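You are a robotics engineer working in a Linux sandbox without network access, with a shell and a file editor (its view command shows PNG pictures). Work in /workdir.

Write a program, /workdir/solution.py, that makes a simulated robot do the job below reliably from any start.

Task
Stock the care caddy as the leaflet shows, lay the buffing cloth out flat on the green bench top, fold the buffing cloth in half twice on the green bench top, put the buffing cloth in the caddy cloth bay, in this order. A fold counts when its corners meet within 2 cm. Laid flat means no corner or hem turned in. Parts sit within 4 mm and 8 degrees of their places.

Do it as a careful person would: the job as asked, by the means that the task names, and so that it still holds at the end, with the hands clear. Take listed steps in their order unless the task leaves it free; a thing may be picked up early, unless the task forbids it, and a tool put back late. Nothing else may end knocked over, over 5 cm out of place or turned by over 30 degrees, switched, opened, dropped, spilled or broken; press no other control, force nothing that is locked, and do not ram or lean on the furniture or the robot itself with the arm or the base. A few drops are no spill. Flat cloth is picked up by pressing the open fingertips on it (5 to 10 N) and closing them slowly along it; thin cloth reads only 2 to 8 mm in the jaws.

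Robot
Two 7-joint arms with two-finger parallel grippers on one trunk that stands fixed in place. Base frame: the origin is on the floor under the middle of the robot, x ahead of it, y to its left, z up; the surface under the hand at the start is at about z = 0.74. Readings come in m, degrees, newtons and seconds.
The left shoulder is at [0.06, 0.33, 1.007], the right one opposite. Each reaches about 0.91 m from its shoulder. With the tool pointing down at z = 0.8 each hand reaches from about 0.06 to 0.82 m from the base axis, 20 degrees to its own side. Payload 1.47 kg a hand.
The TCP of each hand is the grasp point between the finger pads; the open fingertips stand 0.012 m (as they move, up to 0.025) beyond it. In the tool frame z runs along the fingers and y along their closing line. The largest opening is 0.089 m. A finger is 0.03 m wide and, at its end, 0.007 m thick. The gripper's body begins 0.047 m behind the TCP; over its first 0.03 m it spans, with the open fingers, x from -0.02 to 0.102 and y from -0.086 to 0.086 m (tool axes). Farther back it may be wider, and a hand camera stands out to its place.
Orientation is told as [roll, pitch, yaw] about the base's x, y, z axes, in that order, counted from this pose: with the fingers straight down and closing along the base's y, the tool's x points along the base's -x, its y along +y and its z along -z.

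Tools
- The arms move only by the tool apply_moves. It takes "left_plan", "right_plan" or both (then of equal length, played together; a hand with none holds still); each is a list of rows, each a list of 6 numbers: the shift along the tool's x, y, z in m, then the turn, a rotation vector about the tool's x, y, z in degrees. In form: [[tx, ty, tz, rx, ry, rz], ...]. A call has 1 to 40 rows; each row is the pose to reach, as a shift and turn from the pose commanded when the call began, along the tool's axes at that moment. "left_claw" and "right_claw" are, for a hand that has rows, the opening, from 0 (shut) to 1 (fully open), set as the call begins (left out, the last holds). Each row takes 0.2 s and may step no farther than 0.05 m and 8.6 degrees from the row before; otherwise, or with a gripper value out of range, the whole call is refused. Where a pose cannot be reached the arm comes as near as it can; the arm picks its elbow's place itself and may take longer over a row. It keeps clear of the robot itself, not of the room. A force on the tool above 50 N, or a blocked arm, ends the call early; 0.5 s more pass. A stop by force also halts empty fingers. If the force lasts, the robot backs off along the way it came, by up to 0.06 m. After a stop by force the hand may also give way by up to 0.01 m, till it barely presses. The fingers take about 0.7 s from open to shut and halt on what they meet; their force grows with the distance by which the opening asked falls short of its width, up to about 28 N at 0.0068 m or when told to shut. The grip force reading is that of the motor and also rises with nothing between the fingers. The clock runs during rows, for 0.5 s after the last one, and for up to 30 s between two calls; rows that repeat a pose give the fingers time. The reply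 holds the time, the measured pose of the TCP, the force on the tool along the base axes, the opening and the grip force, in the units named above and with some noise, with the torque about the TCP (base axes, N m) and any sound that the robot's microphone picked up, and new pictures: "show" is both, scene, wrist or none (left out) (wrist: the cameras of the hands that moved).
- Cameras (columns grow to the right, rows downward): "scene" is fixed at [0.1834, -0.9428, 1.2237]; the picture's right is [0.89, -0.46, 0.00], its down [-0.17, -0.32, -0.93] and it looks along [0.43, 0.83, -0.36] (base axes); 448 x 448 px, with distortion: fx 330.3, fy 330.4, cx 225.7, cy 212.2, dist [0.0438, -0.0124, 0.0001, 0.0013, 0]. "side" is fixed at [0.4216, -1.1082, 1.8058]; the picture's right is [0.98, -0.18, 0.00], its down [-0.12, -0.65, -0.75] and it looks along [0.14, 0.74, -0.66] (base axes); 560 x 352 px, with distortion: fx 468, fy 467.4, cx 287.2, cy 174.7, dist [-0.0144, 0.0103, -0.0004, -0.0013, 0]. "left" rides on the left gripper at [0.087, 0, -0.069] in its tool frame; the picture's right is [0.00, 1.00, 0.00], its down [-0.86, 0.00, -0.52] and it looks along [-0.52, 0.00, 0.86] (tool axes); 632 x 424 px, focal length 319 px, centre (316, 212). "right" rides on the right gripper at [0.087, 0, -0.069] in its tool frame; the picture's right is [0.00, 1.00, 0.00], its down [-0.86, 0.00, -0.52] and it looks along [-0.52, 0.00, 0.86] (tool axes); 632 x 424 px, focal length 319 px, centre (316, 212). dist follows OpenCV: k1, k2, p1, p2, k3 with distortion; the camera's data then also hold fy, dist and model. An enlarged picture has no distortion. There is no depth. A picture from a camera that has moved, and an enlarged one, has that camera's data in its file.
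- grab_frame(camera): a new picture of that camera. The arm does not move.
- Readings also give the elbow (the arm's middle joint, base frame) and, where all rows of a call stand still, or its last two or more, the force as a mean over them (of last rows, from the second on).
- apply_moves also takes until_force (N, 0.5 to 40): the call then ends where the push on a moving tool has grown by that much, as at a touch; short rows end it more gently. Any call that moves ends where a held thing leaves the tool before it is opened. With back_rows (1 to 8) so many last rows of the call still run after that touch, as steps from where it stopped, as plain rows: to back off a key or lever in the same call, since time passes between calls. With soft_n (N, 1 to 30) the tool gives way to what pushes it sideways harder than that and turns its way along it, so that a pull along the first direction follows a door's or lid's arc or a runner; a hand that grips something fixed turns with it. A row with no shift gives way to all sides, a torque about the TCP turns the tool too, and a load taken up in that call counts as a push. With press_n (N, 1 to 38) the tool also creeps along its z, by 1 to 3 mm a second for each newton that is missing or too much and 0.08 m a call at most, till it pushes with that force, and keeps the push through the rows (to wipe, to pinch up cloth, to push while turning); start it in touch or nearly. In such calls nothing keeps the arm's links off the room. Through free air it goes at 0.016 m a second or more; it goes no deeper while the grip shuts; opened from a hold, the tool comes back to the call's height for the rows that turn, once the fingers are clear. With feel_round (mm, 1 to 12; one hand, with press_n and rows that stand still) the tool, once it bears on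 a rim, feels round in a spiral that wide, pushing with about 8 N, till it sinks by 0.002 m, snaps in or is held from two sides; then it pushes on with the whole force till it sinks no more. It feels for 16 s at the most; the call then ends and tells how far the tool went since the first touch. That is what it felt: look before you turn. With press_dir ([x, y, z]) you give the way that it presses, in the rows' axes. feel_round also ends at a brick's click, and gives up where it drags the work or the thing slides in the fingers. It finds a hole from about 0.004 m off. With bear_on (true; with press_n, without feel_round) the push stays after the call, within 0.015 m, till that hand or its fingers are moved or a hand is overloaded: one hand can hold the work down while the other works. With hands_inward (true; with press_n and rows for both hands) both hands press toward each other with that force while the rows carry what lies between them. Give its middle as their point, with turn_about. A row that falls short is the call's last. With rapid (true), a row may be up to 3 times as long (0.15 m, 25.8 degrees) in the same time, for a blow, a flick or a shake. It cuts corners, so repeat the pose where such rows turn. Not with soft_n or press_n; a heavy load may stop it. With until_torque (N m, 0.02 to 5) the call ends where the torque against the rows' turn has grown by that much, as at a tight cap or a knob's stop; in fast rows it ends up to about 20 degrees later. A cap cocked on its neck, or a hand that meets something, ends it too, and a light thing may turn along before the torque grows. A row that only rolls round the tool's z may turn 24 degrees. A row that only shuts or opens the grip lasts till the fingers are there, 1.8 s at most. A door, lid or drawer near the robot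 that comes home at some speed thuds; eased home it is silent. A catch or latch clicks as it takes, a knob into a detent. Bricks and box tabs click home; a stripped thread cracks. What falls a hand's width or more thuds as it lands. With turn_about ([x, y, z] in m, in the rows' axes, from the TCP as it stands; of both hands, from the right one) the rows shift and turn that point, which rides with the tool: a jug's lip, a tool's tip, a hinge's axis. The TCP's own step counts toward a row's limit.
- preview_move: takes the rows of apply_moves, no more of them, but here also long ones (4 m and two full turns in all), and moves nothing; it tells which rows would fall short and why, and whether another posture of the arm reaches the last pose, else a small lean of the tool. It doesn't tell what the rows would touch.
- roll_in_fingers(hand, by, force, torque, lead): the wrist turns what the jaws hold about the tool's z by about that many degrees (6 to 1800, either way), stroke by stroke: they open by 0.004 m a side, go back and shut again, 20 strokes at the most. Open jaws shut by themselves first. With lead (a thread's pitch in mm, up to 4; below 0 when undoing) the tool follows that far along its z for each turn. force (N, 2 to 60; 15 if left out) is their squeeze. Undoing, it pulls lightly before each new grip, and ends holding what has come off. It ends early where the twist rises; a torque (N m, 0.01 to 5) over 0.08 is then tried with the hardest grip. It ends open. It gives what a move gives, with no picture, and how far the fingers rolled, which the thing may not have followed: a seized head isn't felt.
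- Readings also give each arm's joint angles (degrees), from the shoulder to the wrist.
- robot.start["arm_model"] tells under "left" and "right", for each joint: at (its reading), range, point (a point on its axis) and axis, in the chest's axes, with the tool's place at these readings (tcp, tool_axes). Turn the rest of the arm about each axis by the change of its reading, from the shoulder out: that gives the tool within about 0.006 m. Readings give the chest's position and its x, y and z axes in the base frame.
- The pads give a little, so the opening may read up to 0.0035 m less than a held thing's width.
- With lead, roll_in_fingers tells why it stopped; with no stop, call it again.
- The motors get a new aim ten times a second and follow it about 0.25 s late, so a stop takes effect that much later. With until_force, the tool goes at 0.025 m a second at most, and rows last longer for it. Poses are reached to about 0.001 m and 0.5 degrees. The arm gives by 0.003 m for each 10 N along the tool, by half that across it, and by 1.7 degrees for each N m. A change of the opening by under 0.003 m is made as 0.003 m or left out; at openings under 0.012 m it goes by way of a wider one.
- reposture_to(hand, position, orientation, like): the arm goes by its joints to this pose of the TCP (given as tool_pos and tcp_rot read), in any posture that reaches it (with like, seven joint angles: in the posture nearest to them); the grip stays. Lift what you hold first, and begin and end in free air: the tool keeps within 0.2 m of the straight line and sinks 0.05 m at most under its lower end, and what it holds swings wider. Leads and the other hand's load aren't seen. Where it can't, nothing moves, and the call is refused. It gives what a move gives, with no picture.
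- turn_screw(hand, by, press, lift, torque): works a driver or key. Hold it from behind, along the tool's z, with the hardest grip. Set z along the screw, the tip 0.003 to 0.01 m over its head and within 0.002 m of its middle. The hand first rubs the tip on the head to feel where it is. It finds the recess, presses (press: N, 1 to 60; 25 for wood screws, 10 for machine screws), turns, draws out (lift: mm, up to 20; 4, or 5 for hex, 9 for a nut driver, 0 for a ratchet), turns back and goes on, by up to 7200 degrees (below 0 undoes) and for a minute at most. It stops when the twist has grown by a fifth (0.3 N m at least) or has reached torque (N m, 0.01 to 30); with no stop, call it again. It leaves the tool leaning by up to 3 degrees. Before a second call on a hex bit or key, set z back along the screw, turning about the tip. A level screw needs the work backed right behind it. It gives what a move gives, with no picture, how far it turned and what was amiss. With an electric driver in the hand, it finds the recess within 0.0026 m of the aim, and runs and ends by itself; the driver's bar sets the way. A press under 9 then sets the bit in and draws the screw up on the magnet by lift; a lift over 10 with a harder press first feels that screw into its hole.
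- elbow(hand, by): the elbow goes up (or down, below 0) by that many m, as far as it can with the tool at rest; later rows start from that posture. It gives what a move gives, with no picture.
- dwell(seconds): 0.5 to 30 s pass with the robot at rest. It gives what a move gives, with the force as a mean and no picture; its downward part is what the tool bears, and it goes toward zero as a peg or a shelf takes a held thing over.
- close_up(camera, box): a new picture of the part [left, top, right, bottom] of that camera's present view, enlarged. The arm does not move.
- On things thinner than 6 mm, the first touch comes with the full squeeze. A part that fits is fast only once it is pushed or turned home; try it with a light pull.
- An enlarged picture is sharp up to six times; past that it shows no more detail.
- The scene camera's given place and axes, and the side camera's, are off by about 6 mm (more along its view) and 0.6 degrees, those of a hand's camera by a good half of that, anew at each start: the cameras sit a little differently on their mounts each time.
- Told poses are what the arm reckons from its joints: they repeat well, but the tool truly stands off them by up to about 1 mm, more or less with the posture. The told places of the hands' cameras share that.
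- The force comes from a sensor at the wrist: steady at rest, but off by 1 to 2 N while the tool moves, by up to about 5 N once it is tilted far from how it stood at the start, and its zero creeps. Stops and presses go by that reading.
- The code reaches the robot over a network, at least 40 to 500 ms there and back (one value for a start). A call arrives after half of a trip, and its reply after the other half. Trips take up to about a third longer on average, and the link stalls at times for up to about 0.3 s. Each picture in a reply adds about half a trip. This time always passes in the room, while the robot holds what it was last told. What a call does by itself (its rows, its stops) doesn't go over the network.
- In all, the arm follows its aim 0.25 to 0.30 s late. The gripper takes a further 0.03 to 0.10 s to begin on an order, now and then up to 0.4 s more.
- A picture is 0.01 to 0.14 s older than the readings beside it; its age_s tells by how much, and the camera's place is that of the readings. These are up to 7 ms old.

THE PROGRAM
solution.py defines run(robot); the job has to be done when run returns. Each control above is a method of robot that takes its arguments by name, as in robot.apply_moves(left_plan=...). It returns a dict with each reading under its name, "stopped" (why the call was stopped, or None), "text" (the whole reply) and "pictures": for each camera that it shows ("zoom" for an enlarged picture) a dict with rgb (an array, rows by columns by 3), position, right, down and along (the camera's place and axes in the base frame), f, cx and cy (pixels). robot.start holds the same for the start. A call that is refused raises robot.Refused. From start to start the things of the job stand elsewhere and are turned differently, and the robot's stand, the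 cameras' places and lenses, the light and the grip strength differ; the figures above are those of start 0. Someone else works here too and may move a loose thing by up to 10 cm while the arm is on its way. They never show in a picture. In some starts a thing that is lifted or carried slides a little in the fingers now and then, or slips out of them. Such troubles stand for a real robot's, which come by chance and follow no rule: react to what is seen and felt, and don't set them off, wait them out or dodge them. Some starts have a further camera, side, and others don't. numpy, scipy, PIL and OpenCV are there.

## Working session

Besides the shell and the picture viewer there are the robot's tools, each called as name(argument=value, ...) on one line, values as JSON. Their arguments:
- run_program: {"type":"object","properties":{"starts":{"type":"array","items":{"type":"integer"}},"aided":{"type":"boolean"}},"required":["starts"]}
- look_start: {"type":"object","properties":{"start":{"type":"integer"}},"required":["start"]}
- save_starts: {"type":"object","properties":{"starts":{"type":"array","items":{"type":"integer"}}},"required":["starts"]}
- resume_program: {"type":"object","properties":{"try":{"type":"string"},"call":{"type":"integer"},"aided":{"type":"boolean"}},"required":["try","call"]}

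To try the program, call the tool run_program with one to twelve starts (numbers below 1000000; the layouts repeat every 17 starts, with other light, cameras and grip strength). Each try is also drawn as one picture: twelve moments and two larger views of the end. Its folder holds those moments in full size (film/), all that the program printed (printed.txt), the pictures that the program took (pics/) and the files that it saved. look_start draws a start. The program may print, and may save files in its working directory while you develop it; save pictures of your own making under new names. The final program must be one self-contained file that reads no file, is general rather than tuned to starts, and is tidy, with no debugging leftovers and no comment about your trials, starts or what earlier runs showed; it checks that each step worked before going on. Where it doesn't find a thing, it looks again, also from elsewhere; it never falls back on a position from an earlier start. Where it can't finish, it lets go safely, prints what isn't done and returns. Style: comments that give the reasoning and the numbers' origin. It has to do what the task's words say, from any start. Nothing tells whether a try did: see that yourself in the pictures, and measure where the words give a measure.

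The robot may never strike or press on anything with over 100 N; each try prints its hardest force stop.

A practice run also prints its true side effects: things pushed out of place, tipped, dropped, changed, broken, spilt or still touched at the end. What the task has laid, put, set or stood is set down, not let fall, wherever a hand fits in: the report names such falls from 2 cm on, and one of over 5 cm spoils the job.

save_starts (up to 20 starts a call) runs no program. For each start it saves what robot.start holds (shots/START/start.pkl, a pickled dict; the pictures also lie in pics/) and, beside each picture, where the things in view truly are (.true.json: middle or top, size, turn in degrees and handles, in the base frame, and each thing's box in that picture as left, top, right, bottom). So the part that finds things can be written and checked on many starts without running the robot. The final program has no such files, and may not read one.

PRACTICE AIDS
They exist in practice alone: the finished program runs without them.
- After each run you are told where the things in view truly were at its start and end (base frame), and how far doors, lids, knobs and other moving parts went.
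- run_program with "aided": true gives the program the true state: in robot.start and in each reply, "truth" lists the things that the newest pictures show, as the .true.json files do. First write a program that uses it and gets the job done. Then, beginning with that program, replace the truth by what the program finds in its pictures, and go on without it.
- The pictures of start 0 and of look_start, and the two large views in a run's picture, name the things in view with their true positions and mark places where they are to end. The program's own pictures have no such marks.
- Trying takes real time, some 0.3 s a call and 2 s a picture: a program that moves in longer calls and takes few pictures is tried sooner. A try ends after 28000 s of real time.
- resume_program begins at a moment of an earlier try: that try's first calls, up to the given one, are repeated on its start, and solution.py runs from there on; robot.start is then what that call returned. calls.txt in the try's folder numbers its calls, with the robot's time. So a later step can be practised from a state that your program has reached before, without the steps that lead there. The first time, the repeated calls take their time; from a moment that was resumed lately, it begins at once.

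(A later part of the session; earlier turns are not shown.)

```bash
cd /workdir; cat dev/e_stock.py
```

```text
# ---------------------------------------------------------------------------
# Stocking the caddy. The right hand does it all: only it reaches the pockets.
# ---------------------------------------------------------------------------
class Grasp:
    """A way to hold a part: the hand turned by `yaw` about the part's axis and
    tipped by `pitch` about its closing line, which leaves the pads flat on it.
    `pos` and `rot` are the hand's pose in the part's frame."""

    PLAY = 0.011        # the jaws come down this much wider than the part

    def __init__(self, part, yaw, pitch):
        shape = part.shape
        self.part, self.yaw, self.pitch = part, yaw, pitch
        self.width = 2 * (shape.radius + np.abs(heading(yaw + 90)[:2]) @ shape.core)
        self.rot = attitude(yaw, pitch, yaw + 180)
        tip = tip_length(self.width)
        if part.upright():
            # The middle of what the pads touch lies on the part's axis, and no
            # corner of a fingertip (0.016 m from its middle) comes lower than `hold`.
            behind = min(0.02, (shape.height - part.hold) / 2)
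            height = part.hold + behind * -self.rot[2, 2] + 0.016 * abs(self.rot[2, 0])
            self.pos = height * UP - (tip - behind) * self.rot[:, 2]
        else:
            # On a part that lies, the lower corner of the fingertips stops 2 mm
            # over what it lies on (a part's own x then points down).
            rise = 0.002 + 0.016 * abs(self.rot[0, 0]) - shape.radius - shape.core[0]
            self.pos = np.array([-max(rise, -0.012), 0, 0.5 * shape.height]) - tip * self.rot[:, 2]
        self.origin = None      # at the moment it was taken: a picture, the hand's pose and the part's

    def hand_at(self, foot, axes):
        return foot + axes @ self.pos, axes @ self.rot

    def part_at(self, pos, rot):
        axes = rot @ self.rot.T
        return pos - axes @ self.pos, axes

    def correct(self, hand, part):
        """Take these poses of the hand and of the part for the grasp."""
        self.pos, self.rot = (hand[0] - part[0]) @ part[1], part[1].T @ hand[1]

    def points(self):
        """The part's surface in the tool's frame."""
        mesh = self.part.shape.mesh[:, ::4]
        mesh = np.concatenate([mesh] + [mesh[:-1] + s * np.diff(mesh, axis=0) for s in (0.25, 0.5, 0.75)])
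        return (mesh.reshape(-1, 3) - self.pos) @ self.rot


class Stocker:
    ENOUGH = 0.012      # more clearance than this is no better

    def __init__(self, bench):
        self.bench, self.rig = bench, bench.rig

    def stock(self):
        """Fill the pockets in the leaflet's order. A part that slips, or that
        someone moves, is looked for and taken afresh."""
        for part in self.bench.parts:
            for _ in range(10):
                if not part.seated:
                    self.stow(part)
            if not part.seated:
                raise Failed(f"the {part.name} is not in its pocket")

    def stow(self, part):
        """One try at a part."""
        if part.pose is None:
            self.bench.hunt(part)
        grasp = self.plan(part)
        if not self.pick(grasp):
            return
        if not (self.insert(grasp) if part.upright() else self.stand_up(grasp)):
            self.put_back(grasp)
            self.bench.hunt(part, self.rig.pose("right")[0])
        # A part may also have dropped into its pocket.
        if part.upright() and np.linalg.norm((part.pose[0] - part.seat(self.bench.caddy)[0])[:2]) < 0.03:
            self.check_seat(part)

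    # -- choosing how to hold and turn --------------------------------------------
    def choose(self, part, options, opening):
        """Of (key, hand pose) options, the key of the one that is clearest of
        the neighbours and, that given, the least turn away; None if none fits."""
        points, now, rated = hand_points(opening), self.rig.pose("right")[1], []
        for key, pose in options:
            room = min(self.bench.clearance(points, [pose], part), self.ENOUGH)
            rated.append((room - 0.0006 * np.linalg.norm(rotvec(now.T @ pose[1])), room, key, pose))
        for _, room, key, (pos, rot) in sorted(rated, key=lambda r: -r[0]):
            if room > 0.0015 and self.rig.fits("right", [(pos, rot), (pos + 0.04 * UP, rot)]):
                return key
        return None

    def goal(self, grasp):
        """Where the part is to go, as a pose: into its pocket, turned in any way
        that fits; a fallen part is first stood on a free spot of the bench."""
        part, caddy = grasp.part, self.bench.caddy
        if part.upright():
            foot, axes = part.seat(caddy)
            poses = [(foot, axes @ turn(UP, a)) for a in np.radians(np.arange(0, 360, 10 if part.round else 180))]
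        else:
            spots = self.bench.free_spots(part)
            poses = [(foot, turn(UP, a)) for foot in spots for a in np.radians(np.arange(0, 360, 20))]
        return self.choose(part, [(pose, grasp.hand_at(*pose)) for pose in poses], grasp.width + 0.007)

    def plan(self, part):
        """A grasp that fits both where the part is and where it is to go."""
        if part.upright():
            yaws = range(0, 360, 10 if part.round else 90)
            choices = [[(yaw, pitch) for yaw in yaws for pitch in {size, -size}] for size in (0, 12, 24, 36)]
        else:
            # Half of the quarter turn is taken before it, half after.
            choices = [[(0, size), (180, -size)] for size in (55, 65, 45, 75, 90)]
        for choice in choices:
            grasps = [Grasp(part, *angles) for angles in choice]
            for width in sorted({round(g.width, 4) for g in grasps}):
                options = [(g, g.hand_at(*part.pose)) for g in grasps if round(g.width, 4) == width]
                for _ in range(2):
                    grasp = self.choose(part, options, width + Grasp.PLAY)
                    if grasp is not None and self.goal(grasp) is not None:
                        return grasp
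                    options = [option for option in options if option[0] is not grasp]
        raise Failed(f"the hand cannot get at the {part.name}")

    # -- picking ----------------------------------------------------------------
    def over(self, pose, height=HOVER):
        pose = at(pose[0], max(height, pose[0][2] + 0.03)), pose[1]
        return self.bench.leant("right", *pose) or pose

    def pick(self, grasp):
        """Take the part. False if it is not where it was, or the way is not clear any more."""
        bench, rig, part = self.bench, self.rig, grasp.part
        opening, before = grasp.width + Grasp.PLAY, part.pose
        bench.travel("right", self.over(grasp.hand_at(*before)), grip=opening, hold=1)
        if part not in bench.note_parts(hand_view(rig, "right"), [p for p in bench.parts if not p.seated]):
            bench.hunt(part)
            return False
        if part.pose[1][:, 0] @ before[1][:, 0] < -0.7:      # the eraser looks alike from both ends
            part.pose = part.pose[0], turn(UP, np.pi) @ part.pose[1]
        pos, rot = grasp.hand_at(*part.pose)
        if (np.linalg.norm(part.pose[0] - before[0]) > 0.012 or np.abs(part.pose[1] - before[1]).max() > 0.3
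                or bench.clearance(hand_points(opening), [(pos, rot)], part) < 0.0012):
            return False
        # Quickly to just over the part, then slowly enough to stop at a touch.
        top = max(body[:, 2].max() for body in part.shape.bodies(*part.pose))
        above = at(pos, top + tip_length(opening) + 0.012), rot
        rig.play({"right": [self.over((pos, rot), rig.pose("right")[0][2]), above]})
        stopped = rig.go("right", pos, rot, step=0.01, until_force=5)["stopped"]
        view = hand_view(rig, "right")
        pose, agreed = part.refine(view, view.free, part.pose, 0.005)
        self.debug0(locals())
        if not stopped and agreed > 0.3 and np.linalg.norm(pose[0] - part.pose[0]) < 0.003:
            rig.grip("right", 0.0)
            if abs(rig.opening("right") - grasp.width + 0.0015) < 0.004:
                self.note_grasp(grasp, (pose[0] + part.pose[0]) / 2)
                return True
            rig.grip("right", opening)
        rig.go("right", *above)
        return False

    def note_grasp(self, grasp, foot):
        """Record how the part sits in the jaws, which have drawn it to their middle."""
        part, (pos, rot) = grasp.part, self.rig.pose("right")
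        closing, axes = at(rot[:, 1], 0), part.pose[1]
        if not (part.round and part.upright()):
            axes = turn(UP, np.radians(bearing(closing) - bearing(axes @ grasp.rot[:, 1]))) @ axes
        foot = foot + closing * ((pos - foot) @ closing)
        # The pocket will be judged by the camera, so the middle is taken as that sees it.
        view = hand_view(self.rig, "right")
        shift = part.shape.fit(view, lambda v: (foot + v[0] * closing, axes), [0.0], view.free, prior=300)[0]
        part.pose = foot + np.clip(shift[0], -0.001, 0.001) * closing, axes
        grasp.correct((pos, rot), part.pose)
        grasp.origin = view, (pos, rot), part.pose
        self.dy = shift[0]

    def holds(self, grasp, view):
        """Whether the part is still held well enough; the grasp is brought up to date.
        The camera rides with the hand, so unless the part has slid or turned between
        the pads, its edges and print are on the same pixels as when it was taken."""
        rig, shape = self.rig, grasp.part.shape
        if abs(rig.opening("right") - grasp.width + 0.0015) > 0.004:
            return False
        first, (pos, rot), (foot, axes) = grasp.origin
        pivot = pos + (tip_length(grasp.width) - 0.012) * rot[:, 2]
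        points, normals = foot + shape.surface[0] @ axes.T, shape.surface[1] @ axes.T
        points = points[(((first.pos - points) * normals).sum(1) > 0)
                        & (first.sample(first.free, first.project(points)) > 0.99)]
        before, after = first.sample(first.edges(), first.project(points)), view.edges()
        before = unit(before - before.mean())

        def moved(values):
            tipped = turn(rot[:, 1], values[1])
            return tipped, pivot - tipped @ (pivot + values[0] * axes[:, 2])

        def score(rows):
            pixels = first.project(np.array([points @ r.T + p for r, p in map(moved, rows)], np.float32))
            seen = view.sample(after, pixels)
            seen -= seen.mean(1, keepdims=True)
            return seen @ before / np.maximum(np.linalg.norm(seen, axis=1), 1e-6)

        trials = level_grid((-0.003, -0.2), (0.016, 0.2), (0.001, 0.02), 0).reshape(-1, 3)[:, :2]
        values, match = climb(score, trials[np.argmax(score(trials))], (0.0005, 0.01))
        still = score(np.zeros((1, 2)))[0]
        self.debug(locals())
        if match < still + 0.1:
            values = np.zeros(2)
        if match < 0.4 or values[0] > 0.014 or abs(values[1]) > 0.19:
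            return False
        tipped, shift = moved(values)
        grasp.correct((pos, rot), (tipped @ foot + shift, tipped @ axes))
        return True

    # -- carrying and putting down ------------------------------------------------
    def carry(self, grasp, goal):
        """Take the part to that pose, as low as the other things allow: it falls less if it slips."""
        bench, rig = self.bench, self.rig
        start, end = rig.pose("right"), grasp.hand_at(*goal)
        points = np.vstack([hand_points(grasp.width, 0.016), grasp.points()])
        needed = min(0.8 * bench.clearance(points, [end], grasp.part), self.ENOUGH)
        for raised in np.arange(0.006, 0.15, 0.012):
            path = [bench.leant("right", at(start[0], max(start[0][2], end[0][2] + raised)), start[1]),
                    bench.leant("right", end[0] + raised * UP, end[1]), end]
            lifted = None if None in path else rig.way({"right": path[:1]}, lenient=True)[1]
            spins = lifted and rig.way({"right": path[1:]}, lifted, lenient=True)[0]
            print("     carry",round(raised,3),[p is None for p in path],spins) if spins is None else 0
            if spins is not None:
                rows = rig.rows({"right": path[0]}, {"right": path[1:2]}, 0.008, 4.0, spins)["right"]
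                if bench.clearance(points, rows, grasp.part) >= min(needed, 0.8 * bench.clearance(points, path[:1], grasp.part)):
                    return not (rig.go("right", *path[0], step=0.02)["stopped"]
                                or rig.play({"right": path[1:]}, step=0.03, hold=1)["stopped"])
        return False

    def insert(self, grasp):
        """Carry the part to its pocket and lower it in. False if it is still in the hand, or lost."""
        bench, rig, part = self.bench, self.rig, grasp.part
        goal = self.goal(grasp)
        if goal is None or not self.carry(grasp, (at(goal[0], Caddy.TOP + 0.016), goal[1])):
            print('     no carry',goal is None)
            return False
        # Pocket and part are seen by one camera from the same distance, so its errors and the arm's drop out.
        view = hand_view(rig, "right")
        if not self.holds(grasp, view):
            return False
        part.pose = grasp.part_at(*rig.pose("right"))
        if not bench.recheck_caddy(view):
            return False
        seat, axes = part.seat(bench.caddy)[0], goal[1]
        if not part.round:
            axes = bench.caddy.axes() @ turn(UP, np.pi * (axes[:, 0] @ bench.caddy.axes()[:, 0] < 0))
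        # The hand wanders by about 0.5 mm, so a part that catches on the rim gets a second
        # try at the same place, and then at places round it, as far apart as the pocket's play.
        misses = [np.zeros(3)] * 2 + [0.0015 * heading(a) for a in (0, 180, 60, 240, 120, 300)]
        for miss in misses + [0.003 * heading(a) for a in range(0, 360, 45)]:
            above, down = (grasp.hand_at(at(seat + miss, z), axes) for z in (Caddy.TOP + 0.003, seat[2] - 0.003))
            rig.play({"right": [(at(rig.pose("right")[0], max(above[0][2], rig.pose("right")[0][2])), above[1]),
                                above]}, step=0.02)
            rig.go("right", *down, step=0.005, until_force=5)
            self.debug2(locals())
            if rig.opening("right") < grasp.width - 0.006:
                return False
            # On the rim the rounded foot sinks by 4 mm at most.
            if grasp.part_at(*rig.pose("right"))[0][2] < Caddy.TOP - 0.008:
                self.release(grasp, grasp.width + 0.007)
                part.pose = seat, axes
                return True
        return False

    def stand_up(self, grasp):
        """Turn a fallen part upright in the air and stand it on the bench."""
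        rig, part = self.rig, grasp.part
        goal = self.goal(grasp)
        if goal is None:
            return False
        end = grasp.hand_at(*goal)
        high = HOVER + 0.06
        path = [(at(rig.pose("right")[0], high), rig.pose("right")[1]), (at(end[0], high), end[1]),
                (end[0] + 0.02 * UP, end[1])]
        lifted = rig.way({"right": path[:1]})[1]
        if lifted is None or rig.way({"right": path[1:]}, lifted)[0] is None:
            return False
        if rig.go("right", *path[0], step=0.025)["stopped"] or rig.play({"right": path[1:]}, step=0.025)["stopped"]:
            return False
        rig.go("right", end[0] - 0.005 * UP, end[1], step=0.005, until_force=4)
        self.release(grasp, grasp.width + 0.014)
        part.pose = goal
        return True

    def release(self, grasp, opening):
        """Open, and draw the hand straight up off the part."""
        self.rig.grip("right", opening)
        pos, rot = self.rig.pose("right")
        self.rig.play({"right": [(pos + 0.04 * UP, rot), self.over((pos, rot), HOVER + 0.015)]}, hold=1)

    def put_back(self, grasp):
        """Set whatever is still in the jaws down where the part came from. It
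        may hang far lower than it was taken, so the hand feels its way down."""
        rig = self.rig
        if rig.opening("right") > 0.005:
            (pos, rot), origin = rig.pose("right"), grasp.origin[1]
            if np.linalg.norm((pos - origin[0])[:2]) > 0.005:
                high = HOVER + 0.07
                rig.go("right", *self.over((pos, rot), high), step=0.025)
                rig.play({"right": [self.over(origin, high), (origin[0] + 0.06 * UP, origin[1])]}, step=0.025)
            rig.go("right", *origin, step=0.01, until_force=4)
        self.release(grasp, grasp.width + Grasp.PLAY)
        grasp.part.pose = None

    def check_seat(self, part):
        """Look whether the part stands in its pocket; if not, find where it is."""
        bench, rig = self.bench, self.rig
        for yaw in (None, 200, 100, 290):
            part.pose, part.seated = part.seat(bench.caddy), True
            if yaw is not None:
                bench.travel("right", self.over((part.pose[0], attitude(yaw)), HOVER + 0.015), hold=1)
            view = hand_view(rig, "right")
            bench.recheck_caddy(view)
            if bench.shows_seated(view, part):
                return
        part.seated = False
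        bench.hunt(part)
```

```bash
cd /workdir; ls -la . dev; wc -l dev/[a-h]_*.py; cat mk.sh
```

```text
.:
total 172
drwxr-xr-x 11 agent agent   4096 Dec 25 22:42 .
drwxr-xr-x 22 root  root    4096 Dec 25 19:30 ..
drwxr-xr-x  2 agent agent   4096 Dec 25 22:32 __pycache__
drwxr-xr-x  2 agent agent   4096 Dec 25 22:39 dev
drwxr-xr-x  2 agent agent   4096 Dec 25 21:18 dev_bak1
drwxr-xr-x  2 agent agent   4096 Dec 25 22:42 dev_bak2
-rwxr-xr-x  1 agent agent    137 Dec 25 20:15 mk.sh
drwxr-xr-x  2 agent agent   4096 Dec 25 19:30 pics
drwxr-xr-x 61 agent agent   4096 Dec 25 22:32 runs
drwxr-xr-x 19 agent agent   4096 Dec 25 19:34 shots
-rw-r--r--  1 agent agent 122776 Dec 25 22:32 solution.py
drwxr-xr-x  3 agent agent   4096 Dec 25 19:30 start0
-rw-r--r--  1 agent agent    489 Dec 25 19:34 summ.py
drwxr-xr-x  2 agent agent   4096 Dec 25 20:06 v

dev:
total 364
drwxr-xr-x  2 agent agent  4096 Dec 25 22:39 .
drwxr-xr-x 11 agent agent  4096 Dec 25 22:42 ..
-rw-r--r--  1 agent agent 19126 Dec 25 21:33 a_motion.py
-rw-r--r--  1 agent agent 10844 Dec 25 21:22 b_view.py
-rwxr-xr-x  1 agent agent   534 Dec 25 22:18 both.sh
-rw-r--r--  1 agent agent  2790 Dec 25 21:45 c1.py
-rw-r--r--  1 agent agent 24861 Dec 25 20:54 c_find.py
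-rw-r--r--  1 agent agent 12690 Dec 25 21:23 d_bench.py
-rw-r--r--  1 agent agent  2724 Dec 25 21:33 dbg.py
-rw-r--r--  1 agent agent  1306 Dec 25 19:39 e1.py
-rw-r--r--  1 agent agent  2192 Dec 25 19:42 e2.py
-rw-r--r--  1 agent agent   563 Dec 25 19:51 e3.py
-rw-r--r--  1 agent agent   486 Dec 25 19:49 e3h.py
-rw-r--r--  1 agent agent  1334 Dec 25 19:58 e4.py
-rw-r--r--  1 agent agent  1006 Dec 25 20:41 e5.py
-rw-r--r--  1 agent agent 17139 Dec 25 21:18 e_stock.py
-rw-r--r--  1 agent agent  7972 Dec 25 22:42 f_cloth.py
-rw-r--r--  1 agent agent  2130 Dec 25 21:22 fake.py
-rw-r--r--  1 agent agent   758 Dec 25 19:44 fitik.py
-rw-r--r--  1 agent agent 25143 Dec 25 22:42 g_cloth.py
-rw-r--r--  1 agent agent  1606 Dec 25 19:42 kin0.py
-rw-r--r--  1 agent agent  2593 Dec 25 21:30 ld.py
-rw-r--r--  1 agent agent  3255 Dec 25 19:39 lib0.py
-rw-r--r--  1 agent agent   883 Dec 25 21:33 mkres.py
-rw-r--r--  1 agent agent   164 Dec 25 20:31 quiet.py
-rw-r--r--  1 agent agent  1220 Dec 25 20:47 r1.py
-rw-r--r--  1 agent agent   560 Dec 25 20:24 r2.py
-rw-r--r--  1 agent agent   616 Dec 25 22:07 res.py
-rw-r--r--  1 agent agent   826 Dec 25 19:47 show.py
-rw-r--r--  1 agent agent  1250 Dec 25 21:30 story.py
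-rw-r--r--  1 agent agent   582 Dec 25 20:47 t_br.py
-rw-r--r--  1 agent agent  2050 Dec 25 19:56 t_cad.py
-rw-r--r--  1 agent agent   627 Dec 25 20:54 t_cal.py
-rw-r--r--  1 agent agent  1927 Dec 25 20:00 t_col.py
-rw-r--r--  1 agent agent  1798 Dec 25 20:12 t_col2.py
-rw-r--r--  1 agent agent   755 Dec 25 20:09 t_find.py
-rw-r--r--  1 agent agent  1153 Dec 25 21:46 t_heap.py
-rw-r--r--  1 agent agent   282 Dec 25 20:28 t_ih.py
-rw-r--r--  1 agent agent   878 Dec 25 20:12 t_item.py
-rw-r--r--  1 agent agent   809 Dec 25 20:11 t_item2.py
-rw-r--r--  1 agent agent   660 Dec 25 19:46 t_kin.py
-rw-r--r--  1 agent agent   880 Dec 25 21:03 t_l.py
-rw-r--r--  1 agent agent   473 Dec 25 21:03 t_l2.py
-rw-r--r--  1 agent agent   995 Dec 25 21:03 t_l3.py
-rw-r--r--  1 agent agent   716 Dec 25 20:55 t_lay.py
-rw-r--r--  1 agent agent  1460 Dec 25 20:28 t_m.py
-rw-r--r--  1 agent agent   592 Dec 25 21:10 t_o.py
-rw-r--r--  1 agent agent  2176 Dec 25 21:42 t_plan.py
-rw-r--r--  1 agent agent   769 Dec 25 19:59 t_prof.py
-rw-r--r--  1 agent agent   925 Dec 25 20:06 t_prof2.py
-rw-r--r--  1 agent agent   614 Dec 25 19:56 t_rect.py
-rw-r--r--  1 agent agent   323 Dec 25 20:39 t_s.py
-rw-r--r--  1 agent agent  1518 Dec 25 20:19 t_v.py
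-rw-r--r--  1 agent agent   160 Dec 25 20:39 t_who.py
-rw-r--r--  1 agent agent   946 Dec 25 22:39 t_wood.py
-rw-r--r--  1 agent agent   396 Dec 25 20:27 t_ws.py
-rw-r--r--  1 agent agent  1695 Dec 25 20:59 x0.py
-rw-r--r--  1 agent agent   684 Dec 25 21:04 x1.py
-rw-r--r--  1 agent agent  1290 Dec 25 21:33 x2.py
-rw-r--r--  1 agent agent  2169 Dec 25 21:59 x3.py
-rw-r--r--  1 agent agent  1694 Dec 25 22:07 x4.py
-rw-r--r--  1 agent agent  2250 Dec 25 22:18 x5.py
-rw-r--r--  1 agent agent  2120 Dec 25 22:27 x6.py
-rw-r--r--  1 agent agent   606 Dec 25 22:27 x7.py
-rw-r--r--  1 agent agent  1990 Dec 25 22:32 x8.py
   400 dev/a_motion.py
   208 dev/b_view.py
   461 dev/c_find.py
   239 dev/d_bench.py
   319 dev/e_stock.py
   128 dev/f_cloth.py
   424 dev/g_cloth.py
  2179 total
#!/bin/sh
cd /workdir/dev && cat [a-h]_*.py dbg.py "$@" > ../solution.py && python3 -m py_compile ../solution.py && wc -l ../solution.py
```

```bash
cd /workdir; cat dev/a_motion.py
```

```text
import itertools

import cv2
import numpy as np
from scipy import ndimage, optimize
from scipy.spatial.distance import cdist
from scipy.spatial.transform import Rotation

HANDS = ("left", "right")
OTHER = {"left": "right", "right": "left"}
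UP = np.array([0.0, 0.0, 1.0])
BENCH = 0.74                                # height of the bench top, as given

# ---------------------------------------------------------------------------
# The hand, from the robot's description
# ---------------------------------------------------------------------------
FINGERS_DOWN = np.diag([-1.0, 1.0, -1.0])   # tool axes at roll = pitch = yaw = 0
FULL_OPENING = 0.089
CAMERA_AT = np.array([0.087, 0.0, -0.069])  # in the tool's frame


class Failed(Exception):
    """A step could not be done; the text says which."""


def tip_length(opening):
    """How far the fingertips stand beyond the TCP. They swing on links, from
    0.012 m when open to 0.025 m (the values between: touched on the bench)."""
    return float(np.interp(opening, [0.0, 0.022, 0.044, 0.067, 0.089],
                           [0.0242, 0.025, 0.0237, 0.0195, 0.012]))


def hand_boxes(opening):
    """The hand as boxes (two corners each, tool frame), measured in pictures
    of one hand taken by the other. The first ten are the fingers and their links."""
    tip, pad = tip_length(opening), opening / 2
    finger = [(0.0, 0.008, 0.008), (0.008, 0.040, 0.014), (0.040, 0.052, 0.024),
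              (0.052, 0.064, 0.033), (0.064, 0.095, 0.044)]     # from and to (behind the tip), thickness
    boxes = [[(-0.016, side * pad, tip - end), (0.016, side * (pad + thick), tip - start)]
             for side in (1, -1) for start, end, thick in finger]
    boxes += [[(-0.024, -0.053, -0.100), (0.030, 0.053, -0.047)],     # body
              [(-0.038, -0.053, -0.190), (0.038, 0.053, -0.100)],
              [(-0.058, -0.016, -0.122), (-0.030, 0.016, -0.080)],    # box on its back
              [(0.030, -0.006, -0.130), (0.075, 0.006, -0.090)],      # the camera and its stalk
              [(0.073, -0.016, -0.100), (0.112, 0.016, -0.063)]]
    return np.array(boxes)


def box_points(box, spacing):
    """Points on a box's faces, corners included, at most `spacing` apart."""
    counts = np.ceil(np.abs(box[1] - box[0]) / spacing).astype(int) + 1
    index = np.indices(counts).reshape(3, -1).T
    index = index[((index == 0) | (index == counts - 1)).any(1)]
    return box[0] + index / (counts - 1) * (box[1] - box[0])


def hand_points(opening, spacing=0.011):
    return np.vstack([box_points(box, spacing) for box in hand_boxes(opening)])


class Block:
    """An obstacle: a box whose upright edges are rounded by `radius`, so also a cylinder."""

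    def __init__(self, centre, axes, half, radius=0.0):
        self.centre, self.axes, self.half, self.radius = centre, axes, np.array(half), radius

    def points(self):
        return self.centre + box_points(np.array([-self.half, self.half]), 0.05) @ self.axes.T

    def distance(self, points):
        beyond = np.maximum(np.abs((points - self.centre) @ self.axes) - self.half, 0)
        sideways = np.maximum(np.hypot(beyond[..., 0], beyond[..., 1]) - self.radius, 0)
        return np.hypot(sideways, beyond[..., 2])


def turn(axis, angle):
    """Rotation matrix about a unit axis, angle in radians (Rodrigues)."""
    x, y, z = axis
    cross = np.array([[0, -z, y], [z, 0, -x], [-y, x, 0]])
    return np.eye(3) + np.sin(angle) * cross + (1 - np.cos(angle)) * cross @ cross


def rotvec(matrix):
    return Rotation.from_matrix(matrix).as_rotvec()


def heading(degrees):
    """Level unit vector at that angle from the base's x."""
    return np.array([np.cos(np.radians(degrees)), np.sin(np.radians(degrees)), 0.0])


def bearing(vector):
    return float(np.degrees(np.arctan2(vector[1], vector[0])))


def wrap(degrees, period=360.0):
    return (degrees + period / 2) % period - period / 2


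def unit(vector):
    return np.asarray(vector, float) / max(np.linalg.norm(vector), 1e-9)


def at(xy, z):
    return np.array([xy[0], xy[1], z], float)


def attitude(yaw, lean=0.0, toward=0.0):
    """Tool axes: fingers down, turned by yaw, then leant so that the tips
    swing by `lean` degrees toward the heading `toward`."""
    return (turn(np.cross(heading(toward), UP), np.radians(lean))
            @ turn(UP, np.radians(yaw)) @ FINGERS_DOWN)


# ---------------------------------------------------------------------------
# Kinematics. The robot does not keep its arms off the room, so every path is
# first played through on this model.
# ---------------------------------------------------------------------------
class Chain:
    """One arm, built from robot.start["arm_model"]."""

    HAND = hand_points(0.06, spacing=0.035)

    def __init__(self, model, chest):
        self.zero = np.radians(model["at"])
        self.limits = np.radians(model["range"])
        self.points = np.array(model["point"]) + chest
        self.axes = np.array([unit(a) for a in model["axis"]])
        self.tcp = np.array(model["tcp"]) + chest
        self.tool = np.array(model["tool_axes"]).T
        self.shoulder = self.points[0]

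    def forward(self, q):
        """TCP, tool axes, and each joint's point and axis at the angles q."""
        rot, shift = np.eye(3), np.zeros(3)
        points, axes = np.empty((7, 3)), np.empty((7, 3))
        for i in range(7):
            points[i] = rot @ self.points[i] + shift
            axes[i] = rot @ self.axes[i]
            rot = rot @ turn(self.axes[i], q[i] - self.zero[i])
            shift = points[i] - rot @ self.points[i]
        return rot @ self.tcp + shift, rot @ self.tool, points, axes

    @staticmethod
    def swivel(points):
        """Angle of the elbow about the line shoulder-wrist; 0 is on top, and
        it grows toward the robot's left."""
        line = unit(points[4] - points[0])
        left = unit(np.cross(UP, line))
        elbow = points[3] - points[0]
        return np.arctan2(elbow @ left, elbow @ np.cross(line, left))

    def solve(self, q, pos, rot, swivel=None, rounds=8):
        """Joint angles for a pose by least-norm steps from q, which is how
        the robot itself picks its elbow. None if the pose is not reached."""
        q = np.array(q, float)
        for _ in range(rounds):
            p, r, points, axes = self.forward(q)
            error = np.r_[pos - p, rotvec(rot @ r.T)]
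            jac = np.vstack([np.cross(axes, p - points).T, axes.T])
            if swivel is not None:
                now = self.swivel(points)
                slope = [(self.swivel(self.forward(q + 1e-4 * e)[2]) - now) / 1e-4
                         for e in np.eye(7)]
                jac = np.vstack([jac, 0.2 * np.array(slope)])
                error = np.r_[error, 0.2 * (swivel - now)]
            if np.abs(error).max() < 3e-4:
                return q
            step = jac.T @ np.linalg.solve(jac @ jac.T + 1e-5 * np.eye(len(error)), error)
            q += step * min(1.0, 0.4 / np.abs(step).max())
        return None

    def posture(self, pos, rot, swivel):
        """Joint angles with the elbow above, swung by `swivel` (radians)."""
        azimuth = np.radians(bearing(pos - self.shoulder))
        sense = self.axes[0][2]        # the left arm counts its odd joints the other way
        side = np.sign(swivel)
        seed = np.array([sense * (azimuth + 1.3 * side), 0.5 * abs(side),
                         -sense * 1.3 * side, 1.9, 0.0, 1.2, 0.0])
        r = self.forward(seed)[1]
        seed[6] = sense * np.arctan2(rot[:, 0] @ r[:, 1], rot[:, 0] @ r[:, 0])
        q = self.solve(seed, pos, rot, swivel, rounds=40)
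        if q is None:
            return None
        q[0::2] = wrap(q[0::2], 2 * np.pi)
        return q

    def spheres(self, q):
        """Centres and radii of spheres round the links and on the hand. The
        housings at the elbow stand 0.115 m out to one side, those at the wrist 0.08 m."""
        p, r, points, axes = self.forward(q)
        elbow, wrist = points[3], points[4]
        housing = elbow + 0.07 * axes[3]
        arm = [elbow, housing, points[2], 0.6 * housing + 0.4 * wrist, 0.3 * elbow + 0.7 * wrist,
               wrist + 0.035 * axes[5], wrist - 0.035 * axes[5], points[6]]
        return (np.vstack([arm, p - 0.21 * r[:, 2], p + self.HAND @ r.T]),
                np.r_[np.full(9, 0.048), np.zeros(len(self.HAND))])


def between(start, goal, share, spin):
    """The pose part of the way from start to goal. `spin` adds whole turns
    about the fingers' axis, to go round the way that joint 7 has room for."""
    (p0, r0), (p1, r1) = start, goal
    axis = np.cross(r0[:, 2], r1[:, 2])
    swing = np.arctan2(np.linalg.norm(axis), r0[:, 2] @ r1[:, 2])
    axis = unit(axis)
    rest = (turn(axis, swing) @ r0).T @ r1
    twist = np.arctan2(rest[1, 0], rest[0, 0]) + 2 * np.pi * spin
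    return (p0 + share * (p1 - p0), turn(axis, share * swing) @ r0 @ turn(UP, share * twist),
            np.degrees(np.hypot(swing, twist)))


class Rig:
    """The robot, moved by poses in the base frame."""

    # Swivels of the elbows to choose from, the usual one first. The left elbow leans inward, away
    # from the wall, and so far that the upper arm does not pass the upright, where it could flip.
    SWIVELS = {"left": np.radians([-30, -45, -60, -15, -75, 15]), "right": np.radians([0, -25, -50, 20])}
    # Room kept to the joints' ends (degrees): near them the robot swings its elbow.
    MARGIN = np.radians([[12, 12, 12, 22, 12, 12, 35], [12, 12, 12, 10, 12, 12, 35]])

    def __init__(self, robot):
        self.robot = robot
        self.now = robot.start
        chest = np.array(robot.start["chest position"])
        self.chain = {h: Chain(robot.start["arm_model"][h], chest) for h in HANDS}
        self.mount = {h: np.zeros(6) for h in HANDS}   # the cameras' errors, once measured
        self.light = {}                                # the green top's colour in each
        self.wall_y = None
        self.obstacles = []      # Blocks that the whole arm keeps off

    def call(self, name, **args):
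        reply = getattr(self.robot, name)(**args)
        if "left_tool_pos" in reply:
            self.now = reply
        return reply

    def pose(self, hand):
        rot = Rotation.from_euler("xyz", self.now[hand + "_tcp_rot"], degrees=True)
        return np.array(self.now[hand + "_tool_pos"]), rot.as_matrix() @ FINGERS_DOWN

    def joints(self):
        return {h: np.radians(self.now[h + "_joint angles"]) for h in HANDS}

    def opening(self, hand):
        return self.now[hand + "_gripper_width"]

    # -- planning -------------------------------------------------------------
    def room(self, joints, hands):
        """The least distance of these arms from the wall, the obstacles and the other arm. The
        robot itself halts where a link comes within 0.03 m of the other arm, so that much is taken off."""
        spheres = {h: self.chain[h].spheres(joints[h]) for h in HANDS}
        (left, left_radii), (right, right_radii) = spheres.values()
        link = (left_radii[:, None] + right_radii) > 0
        least = (cdist(left, right) - left_radii[:, None] - right_radii - np.where(link, 0.035, 0.012)).min()
        for centres, radii in (spheres[h] for h in hands):
            if self.wall_y is not None:
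                least = min(least, (self.wall_y - centres[:, 1] - radii).min())
            for block in self.obstacles:
                least = min(least, (block.distance(centres) - radii).min())
        return least

    def slack(self, joints, hands):
        """The least room that any joint has beyond its margin (radians)."""
        return min((np.array([joints[h] - self.chain[h].limits[:, 0], self.chain[h].limits[:, 1] - joints[h]])
                    - self.MARGIN).min() for h in hands)

    def follow(self, joints, rows, lenient=False):
        """Joint angles after the hands' rows, or None if an arm falls short or comes
        too near a joint's end or an obstacle (unless it is leaving). What was planned
        is done leniently, as an elbow is never quite where the plan had it."""
        slack = min(self.slack(joints, rows) - 0.03, 0) - 0.12 * lenient
        room = min(self.room(joints, rows) - 0.004, 0.008) - 0.004 * lenient
        joints = dict(joints)
        for poses in zip(*rows.values()):
            for hand, pose in zip(rows, poses):
                joints[hand] = self.chain[hand].solve(joints[hand], *pose)
                if joints[hand] is None:
                    return None
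            if self.slack(joints, rows) < slack or self.room(joints, rows) < room:
                return None
        return joints

    def way(self, paths, joints=None, lenient=False):
        """The whole turns about the fingers (see `between`) with which the hands get along
        their paths, and the joint angles then; None for both if they can't."""
        joints = joints or self.joints()
        starts = {h: self.chain[h].forward(joints[h])[:2] for h in paths}
        for turns in itertools.product((0, 1, -1), repeat=len(paths)):
            spins = dict(zip(paths, turns))
            end = self.follow(joints, self.rows(starts, paths, 0.05, 12.0, spins), lenient)
            if end is not None:
                return spins, end
        return None, None

    def postures(self, poses, choices=None):
        """One after another, the joint angles that put these hands at their poses in free room."""
        found = {h: {} for h in poses}
        orders = itertools.product(*(range(len(self.SWIVELS[h][:choices])) for h in poses))
        for order in sorted(orders, key=sum):
            joints = self.joints()
            for hand, i in zip(poses, order):
                if i not in found[hand]:
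                    found[hand][i] = self.chain[hand].posture(*poses[hand], self.SWIVELS[hand][i])
                joints[hand] = found[hand][i]
                if found[hand].get(0) is None:      # out of reach, whatever the elbow does
                    return
            if all(q is not None for q in joints.values()):
                if self.slack(joints, poses) >= 0 and self.room(joints, poses) >= 0.012:
                    yield joints

    def rehearse(self, paths, choices=None):
        """Joint angles at the paths' first poses from which the hands get through the rest, or None."""
        starts = {h: path[0] for h, path in paths.items()}
        rows = self.rows(starts, {h: path[1:] for h, path in paths.items()}, 0.06, 15.0)
        return next((joints for joints in self.postures(starts, choices)
                     if self.follow(joints, rows) is not None), None)

    def fits(self, hand, poses):
        """Whether the hand, in its usual posture, can go through these poses."""
        return self.rehearse({hand: poses}, choices=1) is not None

    @staticmethod
    def rows(starts, paths, step, degrees, spins=None):
        """The hands' paths, cut alike into rows of at most step and degrees."""
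        here = dict(starts)
        rows = {h: [] for h in paths}
        for i in range(len(next(iter(paths.values())))):
            spin = {h: spins[h] if spins and i == 0 else 0 for h in paths}
            count = max(max(np.linalg.norm(paths[h][i][0] - here[h][0]) / step,
                            between(here[h], paths[h][i], 0, spin[h])[2] / degrees) for h in paths)
            count = max(1, int(np.ceil(count)))
            for h in paths:
                rows[h] += [between(here[h], paths[h][i], k / count, spin[h])[:2]
                            for k in range(1, count + 1)]
                here[h] = paths[h][i]
        return rows

    # -- moving ---------------------------------------------------------------
    def play(self, paths, step=0.04, degrees=8.0, hold=0, grip=None, **options):
        """Move the hands together through their lists of (position, axes)."""
        spins = self.way(paths)[0] or self.way(paths, lenient=True)[0]
        if spins is None:
            raise Failed(f"there is no clear way for the {' and '.join(paths)} arm")
        starts = {h: self.pose(h) for h in paths}
        rows = {h: r + r[-1:] * hold for h, r in self.rows(starts, paths, step, degrees, spins).items()}
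        for first in range(0, len(next(iter(rows.values()))), 40):
            for h in paths:
                pos, rot = starts[h]
                part = rows[h][first:first + 40]
                options[h + "_plan"] = [np.r_[(p - pos) @ rot, np.degrees(rotvec(rot.T @ r))].tolist()
                                        for p, r in part]
                if grip is not None:
                    options[h + "_claw"] = float(np.clip(grip / FULL_OPENING, 0, 1))
                starts[h] = part[-1]
            reply = self.call("apply_moves", **options)
            if reply["stopped"]:
                break
        return reply

    def go(self, hand, pos, rot=None, **options):
        rot = self.pose(hand)[1] if rot is None else rot
        return self.play({hand: [(np.asarray(pos, float), rot)]}, **options)

    def grip(self, hands, opening, rows=1, **options):
        """Set the opening (m) with the arms at rest."""
        for h in [hands] if isinstance(hands, str) else hands:
            options[h + "_plan"] = [[0.0] * 6] * rows
            options[h + "_claw"] = float(np.clip(opening / FULL_OPENING, 0, 1))
        return self.call("apply_moves", **options)

    def swing_elbow(self, hand, goal=None, tolerance=8.0):
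        """Bring the elbow to where it is at the joint angles `goal`, or to its usual place. The robot
        goes there by its joints; in steps of 25 degrees that leaves the tool where it is."""
        chain, (pos, rot), joints = self.chain[hand], self.pose(hand), self.joints()
        now = chain.swivel(chain.forward(joints[hand])[2])
        swivel = self.SWIVELS[hand][0] if goal is None else chain.swivel(chain.forward(goal)[2])
        last = chain.posture(pos, rot, swivel)
        if last is None or np.abs(last - joints[hand]).max() < np.radians(tolerance):
            return
        if self.slack({**joints, hand: last}, [hand]) < -0.2 or self.room({**joints, hand: last}, [hand]) < 0:
            return
        count = int(np.ceil(abs(swivel - now) / np.radians(25) + 1e-6))
        for value in np.linspace(now, swivel, count + 1)[1:]:
            q = chain.posture(pos, rot, value)
            try:
                if q is not None:
                    self.call("reposture_to", hand=hand, position=pos.tolist(),
                              orientation=list(self.now[hand + "_tcp_rot"]), like=np.degrees(q).tolist())
            except self.robot.Refused:
                return

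    def prepare(self, paths):
        """Swing the elbows, if need be, so that the hands get along these paths. False if they can't."""
        if self.way(paths)[0] is not None:
            return True
        joints = self.rehearse({h: [self.pose(h)] + path for h, path in paths.items()})
        for hand in paths if joints else ():
            self.swing_elbow(hand, joints[hand], 2.0)
        return self.way(paths, lenient=True)[0] is not None
```

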